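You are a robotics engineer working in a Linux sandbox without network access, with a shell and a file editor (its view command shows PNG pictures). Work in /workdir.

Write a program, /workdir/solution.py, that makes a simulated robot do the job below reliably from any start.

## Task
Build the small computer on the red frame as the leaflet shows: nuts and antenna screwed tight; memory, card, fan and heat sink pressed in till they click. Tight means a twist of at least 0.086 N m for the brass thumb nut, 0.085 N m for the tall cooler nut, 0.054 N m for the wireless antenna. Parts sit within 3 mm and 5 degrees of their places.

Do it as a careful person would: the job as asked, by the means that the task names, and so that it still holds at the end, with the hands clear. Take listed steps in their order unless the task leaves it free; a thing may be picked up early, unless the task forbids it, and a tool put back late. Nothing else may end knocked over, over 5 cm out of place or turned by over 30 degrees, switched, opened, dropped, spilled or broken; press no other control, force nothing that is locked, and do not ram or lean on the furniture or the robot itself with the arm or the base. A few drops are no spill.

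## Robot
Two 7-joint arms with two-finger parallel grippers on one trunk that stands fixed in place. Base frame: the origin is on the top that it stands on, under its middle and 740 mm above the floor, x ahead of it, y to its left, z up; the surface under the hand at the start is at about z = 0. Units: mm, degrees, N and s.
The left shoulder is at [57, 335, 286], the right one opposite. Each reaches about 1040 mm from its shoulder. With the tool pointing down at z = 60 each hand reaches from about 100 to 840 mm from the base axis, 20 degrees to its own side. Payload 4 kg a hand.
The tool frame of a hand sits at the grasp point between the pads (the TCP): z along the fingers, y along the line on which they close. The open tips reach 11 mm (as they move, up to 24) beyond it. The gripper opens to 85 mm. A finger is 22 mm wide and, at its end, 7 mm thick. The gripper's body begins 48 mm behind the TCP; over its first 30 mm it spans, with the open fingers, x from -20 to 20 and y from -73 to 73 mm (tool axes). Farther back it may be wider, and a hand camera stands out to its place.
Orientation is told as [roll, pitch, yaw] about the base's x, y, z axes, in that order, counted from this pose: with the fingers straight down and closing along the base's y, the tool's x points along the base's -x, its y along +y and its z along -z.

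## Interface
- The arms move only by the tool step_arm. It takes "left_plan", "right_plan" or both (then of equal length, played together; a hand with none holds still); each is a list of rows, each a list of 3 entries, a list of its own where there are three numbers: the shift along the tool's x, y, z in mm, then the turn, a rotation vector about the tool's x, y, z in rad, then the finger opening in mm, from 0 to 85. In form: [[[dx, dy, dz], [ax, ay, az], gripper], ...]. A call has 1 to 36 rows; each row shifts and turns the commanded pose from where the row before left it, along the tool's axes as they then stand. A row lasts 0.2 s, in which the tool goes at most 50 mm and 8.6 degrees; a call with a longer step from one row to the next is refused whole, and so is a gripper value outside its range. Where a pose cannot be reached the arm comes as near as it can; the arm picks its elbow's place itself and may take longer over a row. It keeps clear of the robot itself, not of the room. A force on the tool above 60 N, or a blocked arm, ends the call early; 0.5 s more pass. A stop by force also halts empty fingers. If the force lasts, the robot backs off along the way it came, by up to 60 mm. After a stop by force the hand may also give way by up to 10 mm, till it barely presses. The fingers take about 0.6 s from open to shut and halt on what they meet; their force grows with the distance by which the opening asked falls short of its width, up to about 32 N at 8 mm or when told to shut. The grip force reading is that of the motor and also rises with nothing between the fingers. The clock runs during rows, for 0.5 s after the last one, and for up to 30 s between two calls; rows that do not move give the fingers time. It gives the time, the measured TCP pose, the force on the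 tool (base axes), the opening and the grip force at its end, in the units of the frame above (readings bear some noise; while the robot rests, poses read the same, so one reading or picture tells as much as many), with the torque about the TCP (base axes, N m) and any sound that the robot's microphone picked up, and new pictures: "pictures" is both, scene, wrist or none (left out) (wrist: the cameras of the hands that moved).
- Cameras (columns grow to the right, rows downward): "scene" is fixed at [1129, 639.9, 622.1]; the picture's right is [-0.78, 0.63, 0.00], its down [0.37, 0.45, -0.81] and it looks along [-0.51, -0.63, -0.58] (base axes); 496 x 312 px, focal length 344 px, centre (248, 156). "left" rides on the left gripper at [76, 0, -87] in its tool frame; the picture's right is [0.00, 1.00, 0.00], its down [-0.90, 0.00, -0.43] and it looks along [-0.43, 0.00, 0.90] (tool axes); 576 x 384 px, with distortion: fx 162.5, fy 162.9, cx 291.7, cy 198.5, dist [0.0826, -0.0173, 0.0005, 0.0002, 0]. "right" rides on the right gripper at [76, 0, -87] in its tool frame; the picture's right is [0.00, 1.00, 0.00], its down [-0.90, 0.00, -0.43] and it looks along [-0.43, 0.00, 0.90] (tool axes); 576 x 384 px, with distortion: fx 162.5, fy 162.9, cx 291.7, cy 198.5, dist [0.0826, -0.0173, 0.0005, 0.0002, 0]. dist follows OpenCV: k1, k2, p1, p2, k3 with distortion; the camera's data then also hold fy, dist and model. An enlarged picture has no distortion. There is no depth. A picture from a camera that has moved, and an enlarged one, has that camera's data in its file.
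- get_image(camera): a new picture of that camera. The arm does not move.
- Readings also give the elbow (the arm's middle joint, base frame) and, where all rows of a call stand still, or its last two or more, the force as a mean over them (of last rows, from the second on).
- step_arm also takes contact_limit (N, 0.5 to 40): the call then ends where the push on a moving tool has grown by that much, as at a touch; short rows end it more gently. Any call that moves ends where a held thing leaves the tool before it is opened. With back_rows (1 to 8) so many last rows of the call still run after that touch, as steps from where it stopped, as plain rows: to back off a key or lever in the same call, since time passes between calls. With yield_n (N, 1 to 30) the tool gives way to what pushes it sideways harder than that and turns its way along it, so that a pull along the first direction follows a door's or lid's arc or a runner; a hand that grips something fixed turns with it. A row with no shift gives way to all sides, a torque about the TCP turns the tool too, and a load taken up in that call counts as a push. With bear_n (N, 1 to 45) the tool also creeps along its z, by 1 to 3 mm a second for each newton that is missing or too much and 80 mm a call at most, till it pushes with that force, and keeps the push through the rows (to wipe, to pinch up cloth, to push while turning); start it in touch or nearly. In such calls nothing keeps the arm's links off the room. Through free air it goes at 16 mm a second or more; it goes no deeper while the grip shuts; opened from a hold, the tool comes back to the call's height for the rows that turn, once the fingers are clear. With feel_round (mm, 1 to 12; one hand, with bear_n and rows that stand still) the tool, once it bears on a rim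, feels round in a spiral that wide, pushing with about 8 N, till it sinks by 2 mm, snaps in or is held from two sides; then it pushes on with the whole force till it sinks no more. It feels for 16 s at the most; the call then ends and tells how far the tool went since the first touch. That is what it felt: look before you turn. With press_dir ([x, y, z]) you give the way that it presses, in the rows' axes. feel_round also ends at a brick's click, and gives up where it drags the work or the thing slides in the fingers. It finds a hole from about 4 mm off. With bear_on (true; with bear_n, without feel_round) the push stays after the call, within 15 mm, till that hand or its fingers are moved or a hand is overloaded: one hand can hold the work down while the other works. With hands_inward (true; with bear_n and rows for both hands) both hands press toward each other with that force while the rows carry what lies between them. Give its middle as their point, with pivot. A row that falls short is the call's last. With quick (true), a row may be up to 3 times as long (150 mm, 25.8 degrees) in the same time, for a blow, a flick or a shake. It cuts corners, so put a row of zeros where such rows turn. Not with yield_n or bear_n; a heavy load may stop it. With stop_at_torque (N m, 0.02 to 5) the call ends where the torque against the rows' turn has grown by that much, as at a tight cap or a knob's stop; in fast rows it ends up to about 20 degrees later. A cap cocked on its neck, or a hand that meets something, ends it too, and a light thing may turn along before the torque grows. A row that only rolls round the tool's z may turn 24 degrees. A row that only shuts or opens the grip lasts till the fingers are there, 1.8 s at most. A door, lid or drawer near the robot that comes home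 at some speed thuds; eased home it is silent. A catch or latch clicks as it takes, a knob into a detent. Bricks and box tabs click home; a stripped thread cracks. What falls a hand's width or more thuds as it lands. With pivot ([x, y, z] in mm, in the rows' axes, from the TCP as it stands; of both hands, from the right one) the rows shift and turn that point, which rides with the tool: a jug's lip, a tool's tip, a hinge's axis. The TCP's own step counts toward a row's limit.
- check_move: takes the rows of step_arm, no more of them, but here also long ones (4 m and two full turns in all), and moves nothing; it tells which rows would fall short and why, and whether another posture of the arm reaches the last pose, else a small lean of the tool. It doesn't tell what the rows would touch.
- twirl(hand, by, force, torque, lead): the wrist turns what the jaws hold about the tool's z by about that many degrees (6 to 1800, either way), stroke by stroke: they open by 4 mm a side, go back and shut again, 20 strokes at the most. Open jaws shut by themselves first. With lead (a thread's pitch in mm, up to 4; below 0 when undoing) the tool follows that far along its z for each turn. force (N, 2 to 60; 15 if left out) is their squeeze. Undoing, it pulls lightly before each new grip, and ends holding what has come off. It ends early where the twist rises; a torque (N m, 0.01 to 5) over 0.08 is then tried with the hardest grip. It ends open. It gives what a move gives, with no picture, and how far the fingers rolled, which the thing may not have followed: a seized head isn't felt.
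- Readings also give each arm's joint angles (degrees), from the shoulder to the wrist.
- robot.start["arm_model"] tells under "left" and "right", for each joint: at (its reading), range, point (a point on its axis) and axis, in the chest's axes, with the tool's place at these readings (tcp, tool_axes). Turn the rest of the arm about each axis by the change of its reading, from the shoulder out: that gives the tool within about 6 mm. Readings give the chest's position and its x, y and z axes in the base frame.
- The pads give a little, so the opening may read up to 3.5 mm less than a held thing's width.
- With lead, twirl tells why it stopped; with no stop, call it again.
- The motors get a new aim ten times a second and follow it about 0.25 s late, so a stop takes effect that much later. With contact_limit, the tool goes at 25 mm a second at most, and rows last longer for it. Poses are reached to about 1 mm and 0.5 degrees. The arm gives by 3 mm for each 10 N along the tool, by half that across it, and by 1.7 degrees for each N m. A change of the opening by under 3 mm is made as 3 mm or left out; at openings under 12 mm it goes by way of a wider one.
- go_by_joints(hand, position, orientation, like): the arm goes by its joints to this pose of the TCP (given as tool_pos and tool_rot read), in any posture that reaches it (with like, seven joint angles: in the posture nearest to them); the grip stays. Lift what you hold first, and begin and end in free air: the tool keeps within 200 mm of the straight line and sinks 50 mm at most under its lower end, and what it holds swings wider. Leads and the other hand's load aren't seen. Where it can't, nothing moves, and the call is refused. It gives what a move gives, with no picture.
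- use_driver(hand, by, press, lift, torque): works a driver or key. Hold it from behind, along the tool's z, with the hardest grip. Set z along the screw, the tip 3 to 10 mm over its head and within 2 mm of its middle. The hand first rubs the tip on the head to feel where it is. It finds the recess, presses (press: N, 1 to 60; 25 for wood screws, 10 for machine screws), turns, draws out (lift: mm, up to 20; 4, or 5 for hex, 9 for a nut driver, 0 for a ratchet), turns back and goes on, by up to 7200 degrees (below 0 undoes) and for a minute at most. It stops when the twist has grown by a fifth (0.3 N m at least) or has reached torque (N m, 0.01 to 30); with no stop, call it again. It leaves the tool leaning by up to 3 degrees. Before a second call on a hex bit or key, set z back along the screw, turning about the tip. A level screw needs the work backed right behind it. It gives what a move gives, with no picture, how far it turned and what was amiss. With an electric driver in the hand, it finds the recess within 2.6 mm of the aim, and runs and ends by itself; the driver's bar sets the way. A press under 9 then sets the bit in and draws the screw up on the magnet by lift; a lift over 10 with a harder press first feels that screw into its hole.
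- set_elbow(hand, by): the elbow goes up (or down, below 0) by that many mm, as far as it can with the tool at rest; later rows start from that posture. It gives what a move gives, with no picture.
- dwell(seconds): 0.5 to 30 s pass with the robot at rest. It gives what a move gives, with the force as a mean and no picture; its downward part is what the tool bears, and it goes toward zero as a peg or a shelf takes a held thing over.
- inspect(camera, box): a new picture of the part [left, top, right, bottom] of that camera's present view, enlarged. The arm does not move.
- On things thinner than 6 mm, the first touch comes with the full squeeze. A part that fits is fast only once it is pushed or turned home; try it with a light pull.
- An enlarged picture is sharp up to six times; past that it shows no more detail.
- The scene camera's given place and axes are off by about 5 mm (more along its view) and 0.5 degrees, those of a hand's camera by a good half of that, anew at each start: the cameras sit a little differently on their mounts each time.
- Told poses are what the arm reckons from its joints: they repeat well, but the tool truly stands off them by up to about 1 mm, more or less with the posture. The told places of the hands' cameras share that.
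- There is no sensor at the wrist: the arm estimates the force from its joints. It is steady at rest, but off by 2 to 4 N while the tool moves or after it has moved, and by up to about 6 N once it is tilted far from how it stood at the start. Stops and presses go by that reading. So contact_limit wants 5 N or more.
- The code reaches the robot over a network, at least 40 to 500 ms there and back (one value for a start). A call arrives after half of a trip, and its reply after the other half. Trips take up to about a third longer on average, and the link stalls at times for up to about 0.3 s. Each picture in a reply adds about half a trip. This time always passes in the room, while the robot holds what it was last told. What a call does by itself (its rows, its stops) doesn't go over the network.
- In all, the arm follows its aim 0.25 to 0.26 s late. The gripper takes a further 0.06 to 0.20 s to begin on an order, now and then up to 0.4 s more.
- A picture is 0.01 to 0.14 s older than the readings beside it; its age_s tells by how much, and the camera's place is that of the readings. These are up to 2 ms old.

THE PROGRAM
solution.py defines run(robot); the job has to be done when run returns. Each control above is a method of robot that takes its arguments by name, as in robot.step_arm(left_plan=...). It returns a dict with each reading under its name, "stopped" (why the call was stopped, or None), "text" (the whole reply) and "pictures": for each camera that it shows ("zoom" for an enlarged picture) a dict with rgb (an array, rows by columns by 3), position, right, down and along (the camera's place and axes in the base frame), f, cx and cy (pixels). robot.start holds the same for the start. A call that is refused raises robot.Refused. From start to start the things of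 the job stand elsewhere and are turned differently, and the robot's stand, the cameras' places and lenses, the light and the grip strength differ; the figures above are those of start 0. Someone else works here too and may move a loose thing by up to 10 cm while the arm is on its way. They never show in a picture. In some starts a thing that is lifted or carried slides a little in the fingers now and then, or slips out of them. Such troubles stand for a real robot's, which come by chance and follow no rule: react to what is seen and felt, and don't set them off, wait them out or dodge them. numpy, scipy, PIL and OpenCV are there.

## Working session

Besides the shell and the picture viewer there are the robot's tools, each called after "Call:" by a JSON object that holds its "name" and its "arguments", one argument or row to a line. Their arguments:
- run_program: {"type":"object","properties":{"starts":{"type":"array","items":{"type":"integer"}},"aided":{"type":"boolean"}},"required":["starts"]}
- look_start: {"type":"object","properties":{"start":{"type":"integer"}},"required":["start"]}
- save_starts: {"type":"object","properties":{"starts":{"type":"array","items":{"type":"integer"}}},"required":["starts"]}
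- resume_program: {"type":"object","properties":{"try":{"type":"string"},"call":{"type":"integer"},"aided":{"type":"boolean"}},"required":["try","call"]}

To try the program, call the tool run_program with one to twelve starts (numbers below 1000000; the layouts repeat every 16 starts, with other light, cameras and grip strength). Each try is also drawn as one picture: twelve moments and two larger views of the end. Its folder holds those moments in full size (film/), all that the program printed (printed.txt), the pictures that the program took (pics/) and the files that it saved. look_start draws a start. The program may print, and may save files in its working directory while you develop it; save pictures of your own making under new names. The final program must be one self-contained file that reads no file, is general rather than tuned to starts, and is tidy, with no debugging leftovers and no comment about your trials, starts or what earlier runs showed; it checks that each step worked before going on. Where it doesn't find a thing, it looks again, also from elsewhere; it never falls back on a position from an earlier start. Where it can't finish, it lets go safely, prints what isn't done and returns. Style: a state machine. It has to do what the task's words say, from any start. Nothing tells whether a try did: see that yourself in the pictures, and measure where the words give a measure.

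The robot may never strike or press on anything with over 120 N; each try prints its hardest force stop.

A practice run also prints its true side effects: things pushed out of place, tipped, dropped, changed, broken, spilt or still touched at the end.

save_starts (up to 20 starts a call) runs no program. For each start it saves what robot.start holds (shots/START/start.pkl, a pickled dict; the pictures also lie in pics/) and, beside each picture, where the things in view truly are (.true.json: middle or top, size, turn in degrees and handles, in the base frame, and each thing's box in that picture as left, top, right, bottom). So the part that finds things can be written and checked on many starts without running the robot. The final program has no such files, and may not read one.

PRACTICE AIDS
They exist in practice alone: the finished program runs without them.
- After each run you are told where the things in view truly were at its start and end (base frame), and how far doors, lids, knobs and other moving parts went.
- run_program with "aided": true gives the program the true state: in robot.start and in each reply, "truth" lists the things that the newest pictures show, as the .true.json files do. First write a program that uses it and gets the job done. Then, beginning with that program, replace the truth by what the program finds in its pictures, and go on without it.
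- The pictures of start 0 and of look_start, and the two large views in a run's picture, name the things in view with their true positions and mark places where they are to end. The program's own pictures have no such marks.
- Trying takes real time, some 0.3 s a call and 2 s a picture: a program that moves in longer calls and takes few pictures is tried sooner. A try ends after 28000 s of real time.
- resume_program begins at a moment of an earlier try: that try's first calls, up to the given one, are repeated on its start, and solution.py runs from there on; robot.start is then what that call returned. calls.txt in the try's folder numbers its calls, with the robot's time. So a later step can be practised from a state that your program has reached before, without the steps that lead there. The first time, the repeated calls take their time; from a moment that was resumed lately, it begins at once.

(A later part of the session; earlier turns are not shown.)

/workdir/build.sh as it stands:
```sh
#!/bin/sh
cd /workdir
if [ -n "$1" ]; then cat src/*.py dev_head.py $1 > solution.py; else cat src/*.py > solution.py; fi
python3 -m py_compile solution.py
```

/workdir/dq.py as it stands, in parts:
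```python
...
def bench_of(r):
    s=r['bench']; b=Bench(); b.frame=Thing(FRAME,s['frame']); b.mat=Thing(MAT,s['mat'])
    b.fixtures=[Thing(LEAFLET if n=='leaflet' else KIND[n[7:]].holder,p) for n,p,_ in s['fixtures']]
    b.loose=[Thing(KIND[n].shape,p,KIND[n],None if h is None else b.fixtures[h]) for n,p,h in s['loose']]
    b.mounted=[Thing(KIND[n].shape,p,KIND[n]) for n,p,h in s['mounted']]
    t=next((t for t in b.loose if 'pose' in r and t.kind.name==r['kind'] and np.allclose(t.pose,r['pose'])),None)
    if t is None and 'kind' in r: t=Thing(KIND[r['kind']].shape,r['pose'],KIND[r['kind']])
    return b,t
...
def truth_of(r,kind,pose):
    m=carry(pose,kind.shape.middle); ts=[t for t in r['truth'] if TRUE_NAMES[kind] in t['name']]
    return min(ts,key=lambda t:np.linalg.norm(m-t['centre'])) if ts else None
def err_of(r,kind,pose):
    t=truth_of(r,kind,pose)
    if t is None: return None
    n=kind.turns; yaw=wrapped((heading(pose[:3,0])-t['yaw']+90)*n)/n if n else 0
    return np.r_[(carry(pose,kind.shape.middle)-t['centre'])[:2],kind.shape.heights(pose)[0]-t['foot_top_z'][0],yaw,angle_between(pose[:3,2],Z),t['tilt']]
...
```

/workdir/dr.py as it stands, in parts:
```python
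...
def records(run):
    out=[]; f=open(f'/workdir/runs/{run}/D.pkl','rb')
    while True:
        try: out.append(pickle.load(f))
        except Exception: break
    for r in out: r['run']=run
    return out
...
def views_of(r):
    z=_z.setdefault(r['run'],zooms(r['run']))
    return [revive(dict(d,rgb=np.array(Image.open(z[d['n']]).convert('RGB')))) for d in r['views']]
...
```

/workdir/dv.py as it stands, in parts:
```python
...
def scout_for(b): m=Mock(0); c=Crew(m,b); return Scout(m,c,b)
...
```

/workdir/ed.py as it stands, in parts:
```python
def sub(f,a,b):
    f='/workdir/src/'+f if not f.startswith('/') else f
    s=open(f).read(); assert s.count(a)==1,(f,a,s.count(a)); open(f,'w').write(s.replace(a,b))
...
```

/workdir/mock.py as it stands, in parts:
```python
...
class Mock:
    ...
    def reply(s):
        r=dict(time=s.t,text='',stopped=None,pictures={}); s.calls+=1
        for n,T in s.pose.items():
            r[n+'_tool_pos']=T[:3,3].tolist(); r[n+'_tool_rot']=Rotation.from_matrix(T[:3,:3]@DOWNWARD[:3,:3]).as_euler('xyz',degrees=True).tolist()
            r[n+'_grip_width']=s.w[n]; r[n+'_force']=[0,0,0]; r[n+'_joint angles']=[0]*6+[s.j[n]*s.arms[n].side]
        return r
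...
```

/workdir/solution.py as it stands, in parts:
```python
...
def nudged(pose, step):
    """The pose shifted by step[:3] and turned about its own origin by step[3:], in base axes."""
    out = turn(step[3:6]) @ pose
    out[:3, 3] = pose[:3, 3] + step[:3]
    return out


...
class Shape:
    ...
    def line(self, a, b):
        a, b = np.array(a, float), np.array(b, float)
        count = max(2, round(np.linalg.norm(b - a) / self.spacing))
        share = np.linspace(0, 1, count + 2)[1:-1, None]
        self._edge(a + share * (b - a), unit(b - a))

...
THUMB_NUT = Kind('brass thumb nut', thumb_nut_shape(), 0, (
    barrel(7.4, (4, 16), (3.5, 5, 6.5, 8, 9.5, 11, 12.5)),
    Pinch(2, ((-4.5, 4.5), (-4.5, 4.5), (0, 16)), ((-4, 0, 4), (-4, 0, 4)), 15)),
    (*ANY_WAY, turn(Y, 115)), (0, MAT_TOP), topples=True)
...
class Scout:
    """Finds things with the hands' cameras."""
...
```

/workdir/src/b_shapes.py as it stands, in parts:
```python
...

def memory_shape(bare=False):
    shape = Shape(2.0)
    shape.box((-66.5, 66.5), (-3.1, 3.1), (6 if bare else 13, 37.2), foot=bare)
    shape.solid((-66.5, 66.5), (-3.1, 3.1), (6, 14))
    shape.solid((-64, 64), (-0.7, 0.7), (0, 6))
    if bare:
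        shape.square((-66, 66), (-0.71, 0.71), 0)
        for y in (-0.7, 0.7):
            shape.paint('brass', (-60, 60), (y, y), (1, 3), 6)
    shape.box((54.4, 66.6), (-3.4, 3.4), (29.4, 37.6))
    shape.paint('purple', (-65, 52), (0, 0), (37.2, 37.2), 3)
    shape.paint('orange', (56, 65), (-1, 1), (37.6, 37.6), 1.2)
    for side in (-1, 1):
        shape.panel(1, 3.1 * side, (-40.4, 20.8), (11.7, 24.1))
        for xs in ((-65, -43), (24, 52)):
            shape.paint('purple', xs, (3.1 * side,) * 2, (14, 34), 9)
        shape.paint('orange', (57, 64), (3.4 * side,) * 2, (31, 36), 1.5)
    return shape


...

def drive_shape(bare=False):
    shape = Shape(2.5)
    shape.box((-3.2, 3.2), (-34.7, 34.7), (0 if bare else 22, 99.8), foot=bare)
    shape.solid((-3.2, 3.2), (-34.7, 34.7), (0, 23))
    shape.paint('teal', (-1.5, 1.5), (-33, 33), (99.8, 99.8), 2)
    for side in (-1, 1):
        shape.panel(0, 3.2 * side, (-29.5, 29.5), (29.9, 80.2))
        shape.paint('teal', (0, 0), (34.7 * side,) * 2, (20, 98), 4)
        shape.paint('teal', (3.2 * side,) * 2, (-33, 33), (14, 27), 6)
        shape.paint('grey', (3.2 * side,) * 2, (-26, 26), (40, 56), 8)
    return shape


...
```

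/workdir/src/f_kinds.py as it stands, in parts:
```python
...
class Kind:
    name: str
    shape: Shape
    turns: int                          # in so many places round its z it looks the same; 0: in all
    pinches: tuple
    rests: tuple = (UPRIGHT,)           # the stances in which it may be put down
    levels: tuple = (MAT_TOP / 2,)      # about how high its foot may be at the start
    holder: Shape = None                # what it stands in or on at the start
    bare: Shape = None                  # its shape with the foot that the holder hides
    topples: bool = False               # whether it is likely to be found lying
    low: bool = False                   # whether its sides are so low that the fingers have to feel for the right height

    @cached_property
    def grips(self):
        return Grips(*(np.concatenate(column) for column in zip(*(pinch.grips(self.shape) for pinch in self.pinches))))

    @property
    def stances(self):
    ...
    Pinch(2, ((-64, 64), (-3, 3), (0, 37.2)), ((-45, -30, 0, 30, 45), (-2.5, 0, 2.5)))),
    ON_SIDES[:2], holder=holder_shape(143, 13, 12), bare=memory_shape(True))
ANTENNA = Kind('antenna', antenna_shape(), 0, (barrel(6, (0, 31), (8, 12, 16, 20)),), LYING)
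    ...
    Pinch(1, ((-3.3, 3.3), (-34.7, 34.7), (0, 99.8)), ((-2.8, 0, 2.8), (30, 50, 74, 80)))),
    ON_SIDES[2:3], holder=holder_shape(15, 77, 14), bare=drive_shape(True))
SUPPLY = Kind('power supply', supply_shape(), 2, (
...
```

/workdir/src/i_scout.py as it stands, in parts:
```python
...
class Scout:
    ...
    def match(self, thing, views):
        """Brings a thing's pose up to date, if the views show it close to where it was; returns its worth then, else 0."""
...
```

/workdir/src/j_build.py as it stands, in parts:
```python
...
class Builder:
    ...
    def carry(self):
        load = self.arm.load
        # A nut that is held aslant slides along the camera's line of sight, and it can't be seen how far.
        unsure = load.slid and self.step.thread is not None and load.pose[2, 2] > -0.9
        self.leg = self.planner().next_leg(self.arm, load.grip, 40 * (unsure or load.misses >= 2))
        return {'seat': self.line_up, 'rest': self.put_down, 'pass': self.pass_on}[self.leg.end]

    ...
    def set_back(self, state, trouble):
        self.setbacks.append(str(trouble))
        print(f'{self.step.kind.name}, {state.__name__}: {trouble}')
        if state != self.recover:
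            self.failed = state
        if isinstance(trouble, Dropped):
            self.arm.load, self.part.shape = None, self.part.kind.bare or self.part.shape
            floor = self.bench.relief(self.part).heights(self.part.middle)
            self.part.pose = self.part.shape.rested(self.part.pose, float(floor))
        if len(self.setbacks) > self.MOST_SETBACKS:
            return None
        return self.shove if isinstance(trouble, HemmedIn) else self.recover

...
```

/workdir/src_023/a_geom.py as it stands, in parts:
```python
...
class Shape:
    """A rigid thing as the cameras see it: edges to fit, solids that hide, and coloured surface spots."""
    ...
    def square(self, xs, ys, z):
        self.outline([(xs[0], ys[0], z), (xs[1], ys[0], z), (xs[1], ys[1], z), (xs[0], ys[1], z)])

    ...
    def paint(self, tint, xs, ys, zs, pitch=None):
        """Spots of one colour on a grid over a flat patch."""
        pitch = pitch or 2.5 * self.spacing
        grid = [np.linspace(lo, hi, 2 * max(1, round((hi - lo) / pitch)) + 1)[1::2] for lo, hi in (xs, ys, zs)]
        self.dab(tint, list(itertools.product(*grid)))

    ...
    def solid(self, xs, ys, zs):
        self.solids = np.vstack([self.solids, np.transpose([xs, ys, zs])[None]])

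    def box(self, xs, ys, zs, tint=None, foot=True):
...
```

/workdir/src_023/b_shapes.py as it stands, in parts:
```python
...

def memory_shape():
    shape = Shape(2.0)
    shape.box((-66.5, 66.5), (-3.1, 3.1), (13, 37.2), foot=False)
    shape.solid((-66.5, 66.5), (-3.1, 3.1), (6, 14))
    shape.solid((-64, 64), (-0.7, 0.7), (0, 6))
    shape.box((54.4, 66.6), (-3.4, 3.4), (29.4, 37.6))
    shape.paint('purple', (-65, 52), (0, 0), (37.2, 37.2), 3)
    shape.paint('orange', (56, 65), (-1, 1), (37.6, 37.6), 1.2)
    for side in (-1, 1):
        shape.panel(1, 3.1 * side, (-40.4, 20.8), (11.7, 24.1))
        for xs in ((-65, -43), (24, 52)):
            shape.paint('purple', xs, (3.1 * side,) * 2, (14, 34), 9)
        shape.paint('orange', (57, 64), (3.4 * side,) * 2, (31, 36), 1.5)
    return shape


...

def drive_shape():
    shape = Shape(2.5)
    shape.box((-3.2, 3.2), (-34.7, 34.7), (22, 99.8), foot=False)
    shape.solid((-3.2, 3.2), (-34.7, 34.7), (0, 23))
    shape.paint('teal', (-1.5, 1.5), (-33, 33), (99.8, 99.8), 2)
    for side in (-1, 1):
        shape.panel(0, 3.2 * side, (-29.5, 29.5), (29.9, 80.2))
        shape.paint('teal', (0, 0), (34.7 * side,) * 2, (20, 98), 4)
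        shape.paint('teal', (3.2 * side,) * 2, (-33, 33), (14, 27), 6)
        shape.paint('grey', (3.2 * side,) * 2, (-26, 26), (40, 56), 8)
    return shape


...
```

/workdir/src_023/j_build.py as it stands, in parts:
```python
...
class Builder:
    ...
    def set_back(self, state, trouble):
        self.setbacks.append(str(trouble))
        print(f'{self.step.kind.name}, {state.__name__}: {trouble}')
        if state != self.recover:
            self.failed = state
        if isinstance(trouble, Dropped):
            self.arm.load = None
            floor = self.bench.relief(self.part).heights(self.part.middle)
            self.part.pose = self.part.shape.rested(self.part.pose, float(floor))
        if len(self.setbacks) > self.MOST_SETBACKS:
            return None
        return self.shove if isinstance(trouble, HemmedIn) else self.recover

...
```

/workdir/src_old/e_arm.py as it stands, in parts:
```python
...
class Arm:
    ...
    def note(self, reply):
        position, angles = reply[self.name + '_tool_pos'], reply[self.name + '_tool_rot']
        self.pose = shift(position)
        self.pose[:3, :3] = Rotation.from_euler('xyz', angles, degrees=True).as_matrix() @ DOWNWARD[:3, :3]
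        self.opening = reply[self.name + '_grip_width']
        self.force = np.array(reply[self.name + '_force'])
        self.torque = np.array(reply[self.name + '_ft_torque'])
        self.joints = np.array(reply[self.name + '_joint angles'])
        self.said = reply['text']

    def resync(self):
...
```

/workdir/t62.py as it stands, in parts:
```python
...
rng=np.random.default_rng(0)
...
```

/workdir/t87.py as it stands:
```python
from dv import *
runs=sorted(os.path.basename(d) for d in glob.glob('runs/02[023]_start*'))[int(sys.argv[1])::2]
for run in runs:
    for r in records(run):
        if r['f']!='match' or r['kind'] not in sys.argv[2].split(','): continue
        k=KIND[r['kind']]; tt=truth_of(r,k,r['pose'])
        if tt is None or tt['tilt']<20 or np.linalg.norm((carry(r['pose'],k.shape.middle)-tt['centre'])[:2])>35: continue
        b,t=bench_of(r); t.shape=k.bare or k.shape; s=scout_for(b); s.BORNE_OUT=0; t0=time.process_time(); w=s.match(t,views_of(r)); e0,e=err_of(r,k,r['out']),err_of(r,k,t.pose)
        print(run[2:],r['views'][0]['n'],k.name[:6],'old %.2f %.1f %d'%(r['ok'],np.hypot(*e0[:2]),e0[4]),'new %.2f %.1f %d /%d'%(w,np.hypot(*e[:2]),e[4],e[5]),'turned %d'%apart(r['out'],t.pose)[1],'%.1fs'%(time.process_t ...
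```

```bash
cd /workdir && export OMP_NUM_THREADS=1; python3 - <<'E'
from ed import *
sub('b_shapes.py',"""def memory_shape(bare=False):
    shape = Shape(2.0)
    shape.box((-66.5, 66.5), (-3.1, 3.1), (6 if bare else 13, 37.2), foot=bare)
    shape.solid((-66.5, 66.5), (-3.1, 3.1), (6, 14))
    shape.solid((-64, 64), (-0.7, 0.7), (0, 6))
    if bare:
        shape.square((-66, 66), (-0.71, 0.71), 0)
        for y in (-0.7, 0.7):
            shape.paint('brass', (-60, 60), (y, y), (1, 3), 6)
""","""def memory_shape():
    shape = Shape(2.0)
    shape.box((-66.5, 66.5), (-3.1, 3.1), (13, 37.2), foot=False)
    shape.solid((-66.5, 66.5), (-3.1, 3.1), (6, 14))
    shape.solid((-64, 64), (-0.7, 0.7), (0, 6))
""")
sub('b_shapes.py',"""def drive_shape(bare=False):
    shape = Shape(2.5)
    shape.box((-3.2, 3.2), (-34.7, 34.7), (0 if bare else 22, 99.8), foot=bare)
""","""def drive_shape():
    shape = Shape(2.5)
    shape.box((-3.2, 3.2), (-34.7, 34.7), (22, 99.8), foot=False)
""")
sub('f_kinds.py',"    bare: Shape = None                  # its shape with the foot that the holder hides\n","")
sub('f_kinds.py',", bare=memory_shape(True))",")")
sub('f_kinds.py',", bare=drive_shape(True))",")")
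sub('j_build.py',"self.arm.load, self.part.shape = None, self.part.kind.bare or self.part.shape","self.arm.load = None")
E
./build.sh y1.py; sed -i 's/ t.shape=k.bare or k.shape;//' t87.py; cat src/e_arm.py; (timeout 300 python3 t16.py 3 2>&1 | tail -4) 
```

```text
# --------------------------------------------------------------------------
# The arms.
# --------------------------------------------------------------------------

class Trouble(Exception):
    """A step didn't work out."""


class Dropped(Trouble):
    """The held thing is no longer between the fingers."""


class HemmedIn(Trouble):
    """There is no room for the fingers round a thing."""


@dataclass
class Load:
    """A part in a hand: the grip that was meant, its pose in the tool's frame, the fingers' opening and the marks that
    it showed when it was taken, how often it has missed its seat since, and whether it has slid."""
    part: object
    grip: object
    pose: np.ndarray
    opening: float
    marks: np.ndarray = None
    misses: int = 0
    slid: bool = False


class Arm:
    """One arm with its gripper and its camera."""

    UPPER, FORE, WRIST = 420.8, 314.4, 309.5    # shoulder to elbow, elbow to wrist, wrist to TCP
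    REACH = 728.0                               # shoulder to wrist, with the elbow still a little bent
    GIVE = np.array([0.15, 0.15, 0.3])          # mm for each newton, along the tool's axes
    MOUNT = shift(76.35, 0, -87.25) @ turn(Y, -25.5) @ turn(Z, 90)      # the camera, as told, in the tool's frame

    def __init__(self, robot, name):
        self.robot, self.name = robot, name
        self.side = 1 if name == 'left' else -1
        start = robot.start
        self.shoulder = np.add(start['chest position'], start['arm_model'][name]['point'][1])
        self.heard, self.load, self.asked = [], None, 85.0
        self.lens, self.mount_error, self.tones = View(start['pictures'][name]), np.eye(4), None
        self.anchor, self.bias = np.zeros((2, 3))       # added to the places told of the camera and of the tool
        self.note(start)
        self.resync()
        self.rest_pose = self.posed((400, 500 * self.side, 330), -Z, 0)

    # -- readings

    def note(self, reply):
        position, angles = reply[self.name + '_tool_pos'], reply[self.name + '_tool_rot']
        self.pose = shift(position + self.bias)
        self.pose[:3, :3] = Rotation.from_euler('xyz', angles, degrees=True).as_matrix() @ DOWNWARD[:3, :3]
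        self.opening = reply[self.name + '_grip_width']
        self.force = np.array(reply[self.name + '_force'])
        self.roll = self.side * reply[self.name + '_joint angles'][6]
        self.time, self.said = reply['time'], reply['text']
        self.heard += re.findall(r'heard: (.*)', self.said)
        if self.load:
            self.load.part.pose = self.pose @ self.load.pose

    def resync(self):
        self.aim, self.samples = self.pose, 1

    @property
    def twisted(self):
        """Whether the fingers' opening tells that the load no longer lies between them as it did."""
        return abs(self.opening - self.load.opening) > 2.5

    # -- reach

    def limbs(self, poses):
        """Where the elbow, held up, and the wrist are."""
        wrist = poses[..., :3, 3] - self.WRIST * poses[..., :3, 2]
        stretch = np.linalg.norm(wrist - self.shoulder, axis=-1, keepdims=True)
        way = (wrist - self.shoulder) / stretch
        along = np.minimum((stretch ** 2 + self.FORE ** 2 - self.UPPER ** 2) / (2 * stretch), self.FORE)
        return wrist - along * way + np.sqrt(np.maximum(self.FORE ** 2 - along ** 2, 0)) * unit(Z - way[..., 2:] * way), wrist

    def posture(self, poses):
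        """The wrist's distance from the shoulder and the angles of its three joints; at a roll of 0 the camera is outermost."""
        elbow, wrist = self.limbs(poses)
        forearm, axis = unit(wrist - elbow), poses[..., :3, 2]
        hinge = unit(np.cross(forearm, axis))
        return (np.linalg.norm(wrist - self.shoulder, axis=-1), angle_about(forearm, unit(np.cross(Z, wrist - self.shoulder)), hinge),
                angle_between(forearm, axis), angle_about(axis, hinge, -poses[..., :3, 1]))

    def effort(self, poses, lift=0.0, beyond=0.0):
        """How awkward these poses are; infinite where the arm can't take them or rise from them by the lift. They may be
        so far beyond its reach, where a slight lean does no harm."""
        stretch, twist, bend, roll = self.posture(raised(poses, lift))
        elbow, wrist = self.limbs(poses)
        able = ((stretch > 265) & (stretch <= self.REACH + beyond) & (np.abs(twist) < 110) & (bend > 12) & (bend < 110) & (np.abs(roll) < 150)
                & (self.side * wrist[..., 1] > -290) & (self.side * poses[..., 1, 3] > -300))
        excess = [(stretch - 700) / 40, (np.abs(roll) - 100) / 50, (40 - bend) / 25, (np.abs(twist) - 70) / 40]
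        return np.where(able, (np.maximum(excess, 0) ** 2).sum(0), np.inf)

    def posed(self, position, axis, roll):
        pose = axes_pose(position, np.cross(axis, np.subtract(position, self.shoulder)), axis)
        return pose @ turn(Z, roll - self.posture(pose)[3])

    def within_reach(self, pose, limit=REACH - 2):
        """The pose, leaning outward about the TCP as far as is needed to reach it."""
        leans = np.arange(0, 50, 0.5)[:, None] * unit(np.cross(pose[:3, 3] - self.shoulder, Z))
        wrists = pose[:3, 3] - self.WRIST * Rotation.from_rotvec(leans, degrees=True).apply(pose[:3, 2].copy())
        return nudged(pose, np.r_[0, 0, 0, leans[np.maximum(np.linalg.norm(wrists - self.shoulder, axis=1), limit).argmin()]])

    def aimed(self, point, back, roll):
        """The tool pointing at a point from so far back, as upright as the arm can hold it."""
        axis = self.within_reach(self.posed(point + back * Z, -Z, roll))[:3, 2]
        return self.posed(point - back * axis, axis, roll)

    def off(self, pose, part, spare=8.0):
        """The tool's pose, drawn up along its fingers' faces till their tips are over the part."""
        way = unit(Z - pose[2, 1] * pose[:3, 1])
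        lowest = carry(pose, box_corners(((-11, -20, 0), (11, 20, 25.5))))[:, 2].min()
        return self.within_reach(shift(way / way[2] * max(part.corners[:, 2].max() + spare - lowest, spare)) @ pose, self.REACH + 2)

    def sweep(self, start, end):
        """Poses from start to end, along which the hand rolls the way that its last joint allows."""
        first, last = self.posture(start)[3], self.posture(end)[3]
        first -= 360 * round((first - self.roll) / 360)
        count = 1 + int(max(abs(last - first) / 16, apart(start, end)[0] / 45, angle_between(start[:3, 2], end[:3, 2]) / 12))
        poses = []
        for share in np.arange(1, count) / count:
            between = start + share * (end - start)
            poses.append(self.within_reach(self.posed(between[:3, 3], unit(between[:3, 2]), first + share * (last - first))))
        return poses + [end]

    # -- moves

    def rows(self, poses, step):
        """Rows through the poses; a number among them is the fingers' opening from there on."""
        rows, here = [], self.aim
        for goal in poses:
            if np.ndim(goal) == 0:
                self.asked = float(goal)
                continue
            distance, angle = apart(here, goal)
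            count = int(np.ceil(max(distance / step, angle / 8.4) - 1e-4))
            stride = gap(here, goal) / max(count, 1)
            for _ in range(count):
                axes = here[:3, :3].T
                rows.append([(axes @ stride[:3]).tolist(), np.radians(axes @ stride[3:]).tolist(), self.asked])
                here = nudged(here, stride)
        return rows

    def rest_rows(self, count):
        return [[[0, 0, 0], [0, 0, 0], self.asked]] * count

    def roll_rows(self, degrees, advance=0.0):
        count = max(1, int(np.ceil(abs(degrees) / 23.5)))
        return [[[0, 0, advance / count], [0, 0, np.radians(degrees / count)], self.asked]] * count

    def play(self, rows, **options):
        """Runs rows; returns why they were cut short, or None."""
        for first in range(0, len(rows), 36):
            reply = self.robot.step_arm(**{self.name + '_plan': rows[first:first + 36]}, **options)
            self.note(reply)
            if reply['stopped']:
                self.resync()
            if self.load and ('left the tool' in self.said or self.opening < self.load.grip.widths[0] - 5):
                raise Dropped('it slipped out of the fingers')
            if reply['stopped']:
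                return reply['stopped']
        return None

    def move(self, *poses, step=46.0, rest=0, **options):
        """Goes through the poses in straight lines; returns why it was cut short, or None."""
        stopped = self.play(self.rows(poses, step) + self.rest_rows(rest), **options)
        distance, angle = apart(self.pose, poses[-1])
        if stopped or distance > 3 or angle > 2:
            self.resync()
        else:
            # The rows count from the commanded pose, which the readings show only to within the joints' play.
            self.samples = min(self.samples + 1, 3)
            self.aim = nudged(poses[-1], gap(poses[-1], self.pose) / self.samples)
        return stopped

    def go(self, *poses, **options):
        """A move through free air, which has to arrive."""
        stopped = self.move(*poses, **options)
        if not stopped and 3 < apart(self.pose, poses[-1])[0] < 30:
            stopped = self.move(poses[-1], step=15, rest=2)
        distance, angle = apart(self.pose, poses[-1])
        if stopped or distance > 6 or angle > 4:
            raise Trouble(f'the {self.name} arm did not arrive ({stopped or "out of reach"})')

    def creep(self, *poses, step=4.5):
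        """Goes slowly till it arrives or touches something; tells whether it arrived."""
        stopped = self.move(*poses, step=step, contact_limit=7)
        if apart(self.pose, poses[-1])[0] > 1.5:
            self.resync()
            stopped = self.move(poses[-1], step=min(step, 3), contact_limit=9)
        return apart(self.pose, poses[-1])[0] < (2.5 if stopped else 4.5)

    def sink_to(self, height):
        """Comes straight down to a height, as exactly as the joints' friction allows."""
        for _ in range(7):
            over = self.pose[2, 3] - height
            if -0.6 < over < 0.45:
                break
            aim = raised(self.aim, -over + (2.5 if over < 0 else 0.5 if over > 1.5 else 0))
            if not self.play(self.rows([aim], 3) + self.rest_rows(1)):
                self.aim = aim

    def push(self, force, **options):
        """Pushes straight down with this force, from a touch, and lets up again; returns what the robot said of it."""
        stopped = self.play(self.rest_rows(10), bear_n=force, press_dir=(-self.pose[2, :3]).tolist(), **options)
        said = self.said
        self.resync()
        if not stopped:
            self.aim = self.pose @ shift(-force * self.GIVE * self.pose[2, :3])
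            self.move(self.pose, step=3)
        return said

    def feel_round(self):
        """Lets what is held sink into an opening that it has just missed; tells whether it was felt to be in."""
        return 'held from two sides' in self.push(8, feel_round=3)

    def grip(self, opening):
        self.asked = float(np.clip(opening, 0, 85))
        self.play(self.rest_rows(3))

    def stroke(self, degrees, back, width, pitch):
        """Turns what is between the fingers, following its thread, lets go of it and rolls back."""
        advance, self.asked = pitch * degrees / 360, width - 2
        rows = self.rest_rows(2) + self.roll_rows(degrees, advance) + self.rest_rows(2)
        self.asked = slack(width)
        stopped = self.play(rows + self.rest_rows(2) + self.roll_rows(-back, -advance) + self.rest_rows(1))
        self.resync()
        if stopped:
            raise Trouble(f'the turning was stopped ({stopped})')

    def twirl(self, **options):
        """Tells whether the twist rose to the torque that was asked for."""
        self.note(self.robot.twirl(hand=self.name, **options))
        self.resync()
        self.asked = min(self.opening, 85.0)
        return 'rose to the torque' in self.said

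    def unwind(self):
        """Goes by the joints to a plain posture, elbow up, at the arm's own side."""
        goal = self.rest_pose
        angles = Rotation.from_matrix(goal[:3, :3] @ DOWNWARD[:3, :3]).as_euler('xyz', degrees=True)
        like = [-self.side * heading(goal[:3, 3] - self.shoulder), 10, 0, 90, 0, 80, 0]
        try:
            self.note(self.robot.go_by_joints(hand=self.name, position=goal[:3, 3].tolist(), orientation=angles.tolist(), like=like))
            self.resync()
        except self.robot.Refused:
            self.go(*self.sweep(self.aim, goal))

    # -- pictures

    def look(self, box):
        picture = self.robot.inspect(camera=self.name, box=[round(v) for v in box])['pictures']['zoom']
        view = View({**picture, 'position': picture['position'] + self.anchor}, self.mount_error, self.tones, opening=self.opening)
        view.tool = view.told @ inverse(self.MOUNT)
        # The tool's readings stand a little off its camera's; they are brought into line with the pictures.
        miss = gap(self.pose, view.tool)[:3]
        self.bias, self.pose = self.bias + miss / 2, view.tool
        self.aim = shift(miss / 2) @ self.aim
        return view

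    def look_at(self, points, margin=10.0):
        """An enlarged picture that takes in these points."""
        camera = self.pose @ self.MOUNT @ self.mount_error
        pixels = self.lens.project(np.atleast_2d(points), camera)
        size = np.array([self.lens.width, self.lens.height])
        spare = margin * self.lens.focal[0] / np.linalg.norm(np.mean(np.atleast_2d(points), 0) - camera[:3, 3])
        low, high = np.clip(pixels.min(0) - spare, 0, size), np.clip(pixels.max(0) + spare, 0, size)
        half = size * np.clip(((high - low) / size).max(), 1 / 6, 0.8) / 2
        middle = np.clip((low + high) / 2, half, size - half)
        return self.look([*(middle - half), *(middle + half)])
  cpu grip off by [ 0.  -0.   1.3  0.  -0.   0. ] [40.] left 5
The computer is built.
3 t 1113 calls 423 pics 141 cpu 25 rss 169
```

```bash
cd /workdir && export OMP_NUM_THREADS=1; cat > t88.py <<'E'
from dv import *
# regression: all recorded matches of full runs with the present code
runs=sorted(os.path.basename(d) for d in glob.glob('runs/022_start*'))[int(sys.argv[1])::2]; import collections
st=collections.defaultdict(list)
for run in runs:
    for r in records(run):
        if r['f']!='match' or r['kind'] not in sys.argv[2].split(','): continue
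        k=KIND[r['kind']]; b,t=bench_of(r); s=scout_for(b); w=s.match(t,views_of(r)); e0,e=err_of(r,k,r['out']),err_of(r,k,t.pose)
        if e is None: continue
        if w and r['ok']: st[k.name].append((r['ok'],w,np.hypot(*e0[:2]),np.hypot(*e[:2]),abs(e0[2]),abs(e[2]),abs(e0[4]-e0[5]),abs(e[4]-e[5])))
        if bool(w)!=bool(r['ok']) or w and (np.linalg.norm(carry(r['out']-t.pose,k.shape.middle))>1.2 or abs(e[4]-e0[4])>4): print(run,r['views'][0]['n'],k.name,'%.2f %.2f'%(r['ok'],w),e0.round(1),e.round(1),flush=True)
for k,v in st.items(): print(k,len(v),np.mean(v,0).round(2),'min',np.min(v,0)[:2].round(2))
E
K="tall cooler nut,brass thumb nut,antenna,processor,heat sink,fan"; (timeout 400 python3 t88.py 0 "$K" & timeout 400 python3 t88.py 1 "$K"; wait)
```

```text
022_start82 42 brass thumb nut 0.48 0.00 [-0.4 -0.8  3.7  0.  90.  90. ] [-2.1 -0.1  7.   0.  91.1 90. ]
heat sink 10 [1.38 1.38 0.78 0.78 0.49 0.48 0.   0.  ] min [1.06 1.06]
brass thumb nut 30 [0.8  0.81 0.68 0.68 0.91 0.93 0.   0.  ] min [0.43 0.43]
antenna 16 [0.61 0.61 0.77 0.77 0.47 0.46 0.   0.  ] min [0.49 0.49]
processor 15 [0.79 0.79 0.83 0.83 0.36 0.36 0.1  0.1 ] min [0.58 0.58]
tall cooler nut 24 [0.6  0.66 0.74 0.75 0.6  0.55 0.   0.  ] min [0.45 0.47]
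fan 6 [1.33 1.33 0.83 0.83 0.27 0.27 0.14 0.14] min [1.3 1.3]
brass thumb nut 33 [0.73 0.73 0.92 0.91 1.22 1.23 0.   0.  ] min [0.36 0.36]
antenna 18 [0.59 0.59 0.86 0.87 0.65 0.65 0.   0.  ] min [0.33 0.36]
heat sink 8 [1.44 1.45 0.82 0.82 0.25 0.25 0.   0.  ] min [1.09 1.18]
processor 15 [0.79 0.79 0.87 0.87 0.28 0.28 0.05 0.05] min [0.58 0.58]
tall cooler nut 24 [0.6  0.65 0.84 0.86 0.56 0.44 0.   0.  ] min [0.44 0.48]
fan 6 [1.32 1.32 1.01 1.01 0.46 0.46 0.12 0.12] min [1.19 1.17]
```

```bash
cd /workdir && export OMP_NUM_THREADS=1; cat > t89.py <<'E'
from dv import *
import solution
old={}; exec(''.join(open(f).read() for f in sorted(glob.glob('src_023/*.py'))),old)
new_settle=solution.settle; rng=np.random.default_rng(0); res={'old':[],'new':[]}
G_=Scout.match.__globals__
for run in sorted(os.path.basename(d) for d in glob.glob('runs/02[02]_start*'))[int(sys.argv[1])::2]:
    for r in records(run):
        if r['f']!='match' or r['kind']!='brass thumb nut': continue
        tt=truth_of(r,THUMB_NUT,r['pose'])
        if tt is None or not 20<tt['tilt']<160 or np.linalg.norm((carry(r['pose'],THUMB_NUT.shape.middle)-tt['centre'])[:2])>12: continue
        vs=views_of(r); line=[]
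        for k in range(3):
            jolt=rng.normal(size=6)*(1,1,1,5,5,5)*(k>0)
            for name,f in (('old',old['settle']),('new',new_settle)):
                b,t=bench_of(r); t.pose=nudged(t.pose,jolt); s=scout_for(b); G_['settle']=f; s.BORNE_OUT=-9; w=s.match(t,vs); res[name].append(w); line.append('%s %.2f'%(name[0],w))
        print(run,r['views'][0]['n'],*line,flush=True)
print({k:(np.mean(v).round(2),int((np.array(v)<.22).sum()),len(v)) for k,v in res.items()})
E
head -8 ds.py | tail -5; (timeout 400 python3 t89.py 0 & timeout 400 python3 t89.py 1; wait) 2>&1 | tail -30
```

```text
np.set_printoptions(precision=2,suppress=True,linewidth=170)
def revive(d,mount=None):
    v=View.__new__(View); v.tones=None; v.__dict__.update({k:x for k,x in d.items() if x is not None or k=='tool'})
    if mount is not None: v.pose=v.told@mount
    v.eye=v.pose[:3,3]
020_start77 52 o 0.42 n 0.40 o 0.41 n 0.43 o 0.40 n 0.41
020_start72 60 o 0.49 n 0.44 o 0.46 n 0.46 o 0.47 n 0.45
022_start82 42 o 0.48 n -0.02 o -0.02 n 0.46 o -0.00 n -0.02
020_start77 61 o 0.47 n 0.47 o 0.47 n 0.47 o 0.46 n 0.47
020_start77 64 o 0.45 n 0.45 o 0.45 n 0.45 o 0.45 n 0.46
022_start82 52 o 0.36 n 0.36 o 0.33 n 0.35 o 0.38 n 0.35
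020_start77 67 o 0.42 n 0.43 o 0.43 n 0.43 o 0.42 n 0.42
022_start82 59 o 0.45 n 0.45 o 0.44 n 0.44 o 0.45 n 0.44
020_start77 70 o 0.42 n 0.42 o 0.42 n 0.42 o 0.42 n 0.42
022_start86 40 o 0.43 n 0.47 o 0.44 n 0.42 o 0.43 n 0.42
020_start77 73 o 0.44 n 0.44 o 0.44 n 0.44 o 0.44 n 0.44
022_start86 42 o 0.39 n 0.39 o 0.45 n 0.41 o 0.40 n 0.39
022_start86 52 o 0.45 n 0.45 o 0.44 n 0.45 o 0.45 n 0.45
020_start77 78 o 0.48 n 0.48 o 0.48 n 0.47 o 0.48 n 0.49
022_start85 57 o 0.43 n 0.43 o 0.42 n 0.42 o 0.42 n 0.44
022_start86 65 o 0.51 n 0.51 o 0.50 n 0.53 o 0.52 n 0.52
022_start85 64 o 0.55 n 0.54 o 0.55 n 0.54 o 0.55 n 0.54
022_start93 40 o 0.54 n 0.54 o 0.53 n 0.54 o 0.54 n 0.54
022_start85 77 o 0.51 n 0.56 o 0.52 n 0.51 o 0.51 n 0.52
022_start93 42 o 0.42 n 0.41 o 0.42 n 0.41 o 0.42 n 0.41
022_start85 79 o 0.59 n 0.60 o 0.58 n 0.59 o 0.59 n 0.61
022_start93 52 o 0.40 n 0.40 o 0.39 n 0.39 o 0.39 n 0.41
022_start85 84 o 0.55 n 0.55 o 0.55 n 0.55 o 0.55 n 0.55
022_start93 59 o 0.47 n 0.49 o 0.48 n 0.46 o 0.47 n 0.48
022_start88 42 o 0.53 n 0.48 o 0.51 n 0.53 o 0.49 n 0.47
022_start93 77 o 0.53 n 0.53 o 0.52 n 0.52 o 0.52 n 0.53
022_start88 63 o 0.58 n 0.58 o 0.57 n 0.58 o 0.57 n 0.57
{'old': (np.float64(0.48), 0, 48), 'new': (np.float64(0.48), 0, 48)}
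022_start95 48 o 0.55 n 0.57 o 0.57 n 0.57 o 0.57 n 0.55
{'old': (np.float64(0.44), 2, 48), 'new': (np.float64(0.44), 2, 48)}
```

```bash
cd /workdir && export OMP_NUM_THREADS=1; ./build.sh; head -40 solution.py; python3 - <<'E'
import ast,re,collections
src=open('/workdir/solution.py').read(); t=ast.parse(src)
names=collections.Counter(re.findall(r'[A-Za-z_][A-Za-z_0-9]*',src))
defs=[n.name for n in ast.walk(t) if isinstance(n,(ast.FunctionDef,ast.ClassDef))]+[x.id for n in ast.walk(t) if isinstance(n,ast.Assign) for tg in n.targets for x in ast.walk(tg) if isinstance(x,ast.Name)]+[a.asname or a.name for n in ast.walk(t) if isinstance(n,(ast.Import,ast.ImportFrom)) for a in n.names]
print('once:',sorted({d for d in defs if names[d]<2}))
attrs=collections.Counter(n.attr for n in ast.walk(t) if isinstance(n,ast.Attribute) and isinstance(n.ctx,ast.Load))
print('unread attrs:',sorted({n.attr for n in ast.walk(t) if isinstance(n,ast.Attribute) and isinstance(n.ctx,ast.Store)}-set(attrs)))
print([ (i+1,len(l)) for i,l in enumerate(src.split('\n')) if len(l)>145], len(src.split('\n')))
print(re.findall(r'.*(?:open\(|print\(|truth|pickle).*',src))
E
grep -h "twirl" runs/022_start82/log.txt | cut -c1-420 | sed -n '1,4p'; grep -i twirl runs/022_start82/calls.txt | head -2 | cut -c1-300
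```

```text
"""Builds the small computer on the red frame, in the order of the leaflet."""
import itertools
import re
from dataclasses import dataclass, field, replace
from functools import cached_property, lru_cache, partial

import cv2
import numpy as np
from scipy.spatial.transform import Rotation

cv2.setNumThreads(1)

# --------------------------------------------------------------------------
# Geometry. Poses are 4 x 4 matrices; lengths are in mm, angles in degrees.
# --------------------------------------------------------------------------

X, Y, Z = np.eye(3)
DOWNWARD = np.diag([-1.0, 1.0, -1.0, 1.0])


def shift(x, y=None, z=None):
    pose = np.eye(4)
    pose[:3, 3] = x if y is None else (x, y, z)
    return pose


def turn(axis, degrees=1.0):
    pose = np.eye(4)
    pose[:3, :3] = cv2.Rodrigues(np.radians(degrees) * np.asarray(axis, float))[0]
    return pose


def inverse(pose):
    return np.linalg.inv(pose)


def carry(pose, points):
    """The points as one pose, or each of many, places them."""
    origin = pose[..., :3, 3]
    return np.asarray(points, float) @ pose[..., :3, :3].swapaxes(-1, -2) + (origin[..., None, :] if np.ndim(points) > 1 else origin)
once: ['__call__', '__getitem__', '__len__']
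unread attrs: ['force', 'time']
[(1190, 149), (2022, 146), (2189, 153), (2352, 151)] 2900
["        print(f'{self.step.kind.name}, {state.__name__}: {trouble}')", "                print(f'while finishing: {trouble}')", "        print('Not done: ' + ', '.join(left) + '.' if left else 'The computer is built.')"]
#158 t458 twirl r 0 {'by': 720, 'torque': 0.12} [560.8, -189.7, 59.2] [-0.3, 0.0, 168.3] F [-0.8, -0.1, 1.3] w 22.0 J7 -21.2 fingers rolled: 360.0 | strokes: 4 | stopped: the twist at the wrist rose to the torque asked for
#160 t470 twirl r 0 {'by': 720, 'torque': 0.12} [561.0, -189.8, 59.1] [0.2, 0.0, 164.9] F [0.4, 1.4, 1.3] w 22.0 J7 -24.3 fingers rolled: 2.0 | strokes: 2 | stopped: the twist at the wrist rose to the torque asked for
#202 t657 twirl r 0 {'by': 720, 'torque': 0.12} [710.4, -39.8, 57.6] [-0.3, -0.3, 171.2] F [0.8, 2.1, 1.6] w 22.0 J7 -36.7 fingers rolled: 317.0 | strokes: 4 | stopped: the twist at the wrist rose to the torque asked for
#204 t669 twirl r 0 {'by': 720, 'torque': 0.12} [711.0, -39.8, 58.3] [0.0, 0.0, 167.5] F [-0.2, 1.7, -0.4] w 22.0 J7 -40.4 fingers rolled: 2.0 | strokes: 2 | stopped: the twist at the wrist rose to the torque asked for
158 457.7 s twirl
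160 469.9 s twirl
```

```bash
cd /workdir && export OMP_NUM_THREADS=1; cat t20.py; (timeout 200 python3 t20.py 2>&1 | tail -8); cat src/c_view.py src/h_find.py | grep -n '#\|"""' | cut -c1-170
```

```text
import sys,os; sys.path.insert(0,'/workdir'); from mock import Mock
os.chdir('/tmp'); import solution; solution.run(Mock(0))
  LIMIT left [600.  14. 230.] [ 679.    0.   86. -170.]
motherboard, survey: the left camera does not show the frame as expected
  LIMIT left [598.  16. 243.] [ 682.    0.   87. -173.]
  LIMIT left [600.  14. 240.] [ 683.    0.   87. -180.]
  LIMIT left [600.  14. 240.] [ 683.    0.   87. -180.]
  LIMIT left [598.  14. 240.] [ 682.    0.   87. -172.]
motherboard, survey: the left camera does not show the frame as expected
Not done: motherboard, brass thumb nut, brass thumb nut, heat sink, processor, cooler, tall cooler nut, tall cooler nut, fan, memory module, memory module, antenna, graphics card, drive, drive, power supply.
3:# --------------------------------------------------------------------------
4:# Pictures, and fitting shapes to them.
5:# --------------------------------------------------------------------------
8:    """One picture with its camera; for a hand's camera also the hand's pose and opening."""
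46:        """Where the lines of sight through these pixels meet the level z."""
55:        """Pixels per mm at a point."""
66:        """Which points lie in the picture with neither the hand nor the other things in front."""
75:        """The maps of these colours, one under the other, and that of the edges, blurred by so many pixels and
76:        shrunk to suit; also the factor by which they are shrunk."""
91:    """Interpolated values of an image at pixels given in an array of any shape."""
99:    """The edge points in sight and the edges' directions there, in the shape's frame."""
108:    """The steps in colour along each normal, at every half pixel: their offsets, sizes and clearness."""
119:    """For each point, how far along its normal the likeliest edge lies, and how clear that edge is."""
132:    """A shape in a picture. place(x) gives the shape's pose and the camera's pose for the unknowns x."""
141:    """Moves the unknowns (prior: zero, give or take sigma) till the shapes' edges lie on the pictures' edges.
144:    """
179:    """The pose near this one that suits the pictures best, and its share of supported edges; sigma counts along the axes."""
189:# --------------------------------------------------------------------------
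190:# Finding the frame, the mat and the leaflet, and where the hands' cameras truly sit.
191:# --------------------------------------------------------------------------
194:    """The best pose that can be reached from the best of these, and its score."""
202:    """The pose, shifted by all of these and turned about the shape's middle."""
208:    """The frame's rough pose from wide pictures, or None."""
222:    """Fits a camera's mounting to the frame, seen from several sides, and to the finger pads.
225:    """
230:    # A first guess: the shift of the camera by which all views have the frame in one place on the table.
246:    """A grid on the table round the pose, with maps of how well the views show mat at its points, and wood."""
258:    """The pose of the mat that the frame stands on, and the share of it that shows."""
271:    """Points on the bare mat and on the table on the robot's side of it, and how far the ground is bare round each."""
282:    """The pose of the leaflet, which stands between the mat and the robot, and its score."""
```

```bash
cd /workdir && export OMP_NUM_THREADS=1; grep -n "\.force\|\.time\b" dev_head.py y1.py y2.py mock.py t16.py | cut -c1-140; python3 - <<'E'
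from ed import *
sub('e_arm.py',"        self.force = np.array(reply[self.name + '_force'])\n","")
sub('e_arm.py',"        self.time, self.said = reply['time'], reply['text']\n","        self.said = reply['text']\n")
E
./build.sh; sed -n '1190p;2020p;2187p;2350p' solution.py | cut -c1-60; rm -rf src_024; cp -r src src_024; cp solution.py clean_024.py; grep -c "TESTDROP\|watchdog" solution.py; df -h /workdir | tail -1; free -m | head -2
```

```text
dev_head.py:11:        s.r,s.left,s.end=robot,calls,time.time()+60*minutes; s.start,s.Refused=robot.start,robot.Refused; s.truth=[]; s.n=0; 
dev_head.py:17:            if s.n>s.left or time.time()>s.end: raise Watchdog()
y1.py:5:    w=Watched(robot,1500,SUBSETS['minutes']); B=Builder(w); sc=B.scout; D=open('D.pkl','wb'); pics=[0]; t00=time.time()
y1.py:41:            w.say('==',name,B.steps and B.step.kind.name,'t%.0f real %.0f'%(w.t,time.time()-t00),*a[1:2]*(name=='set_back'))
y1.py:57:    import resource; print('t %.0f real %.0f cpu %.0f rss %d pics %d'%(w.t,time.time()-t00,time.process_time(),resource.getrusage(0
y2.py:5:    w=Watched(robot,1500,SUBSETS['minutes']); B=Builder(w); sc=B.scout; D=open('D.pkl','wb'); pics=[0]; t00=time.time()
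y2.py:41:            w.say('==',name,B.steps and B.step.kind.name,'t%.0f real %.0f'%(w.t,time.time()-t00),*a[1:2]*(name=='set_back'))
y2.py:71:    import resource; print('t %.0f real %.0f cpu %.0f rss %d pics %d'%(w.t,time.time()-t00,time.process_time(),resource.getrusage(0
        trials = np.concatenate([round_about(shape, np.array
                kept.append(best)
        opening = arm.asked if opening is None else opening
        bays = carry(frame.pose, box_corners(np.array([(15, 
0
/dev/vda        252G  6.7G   75G   9% /
               total        used        free      shared  buff/cache   available
Mem:            3984         366        3277          13         593        3617
```

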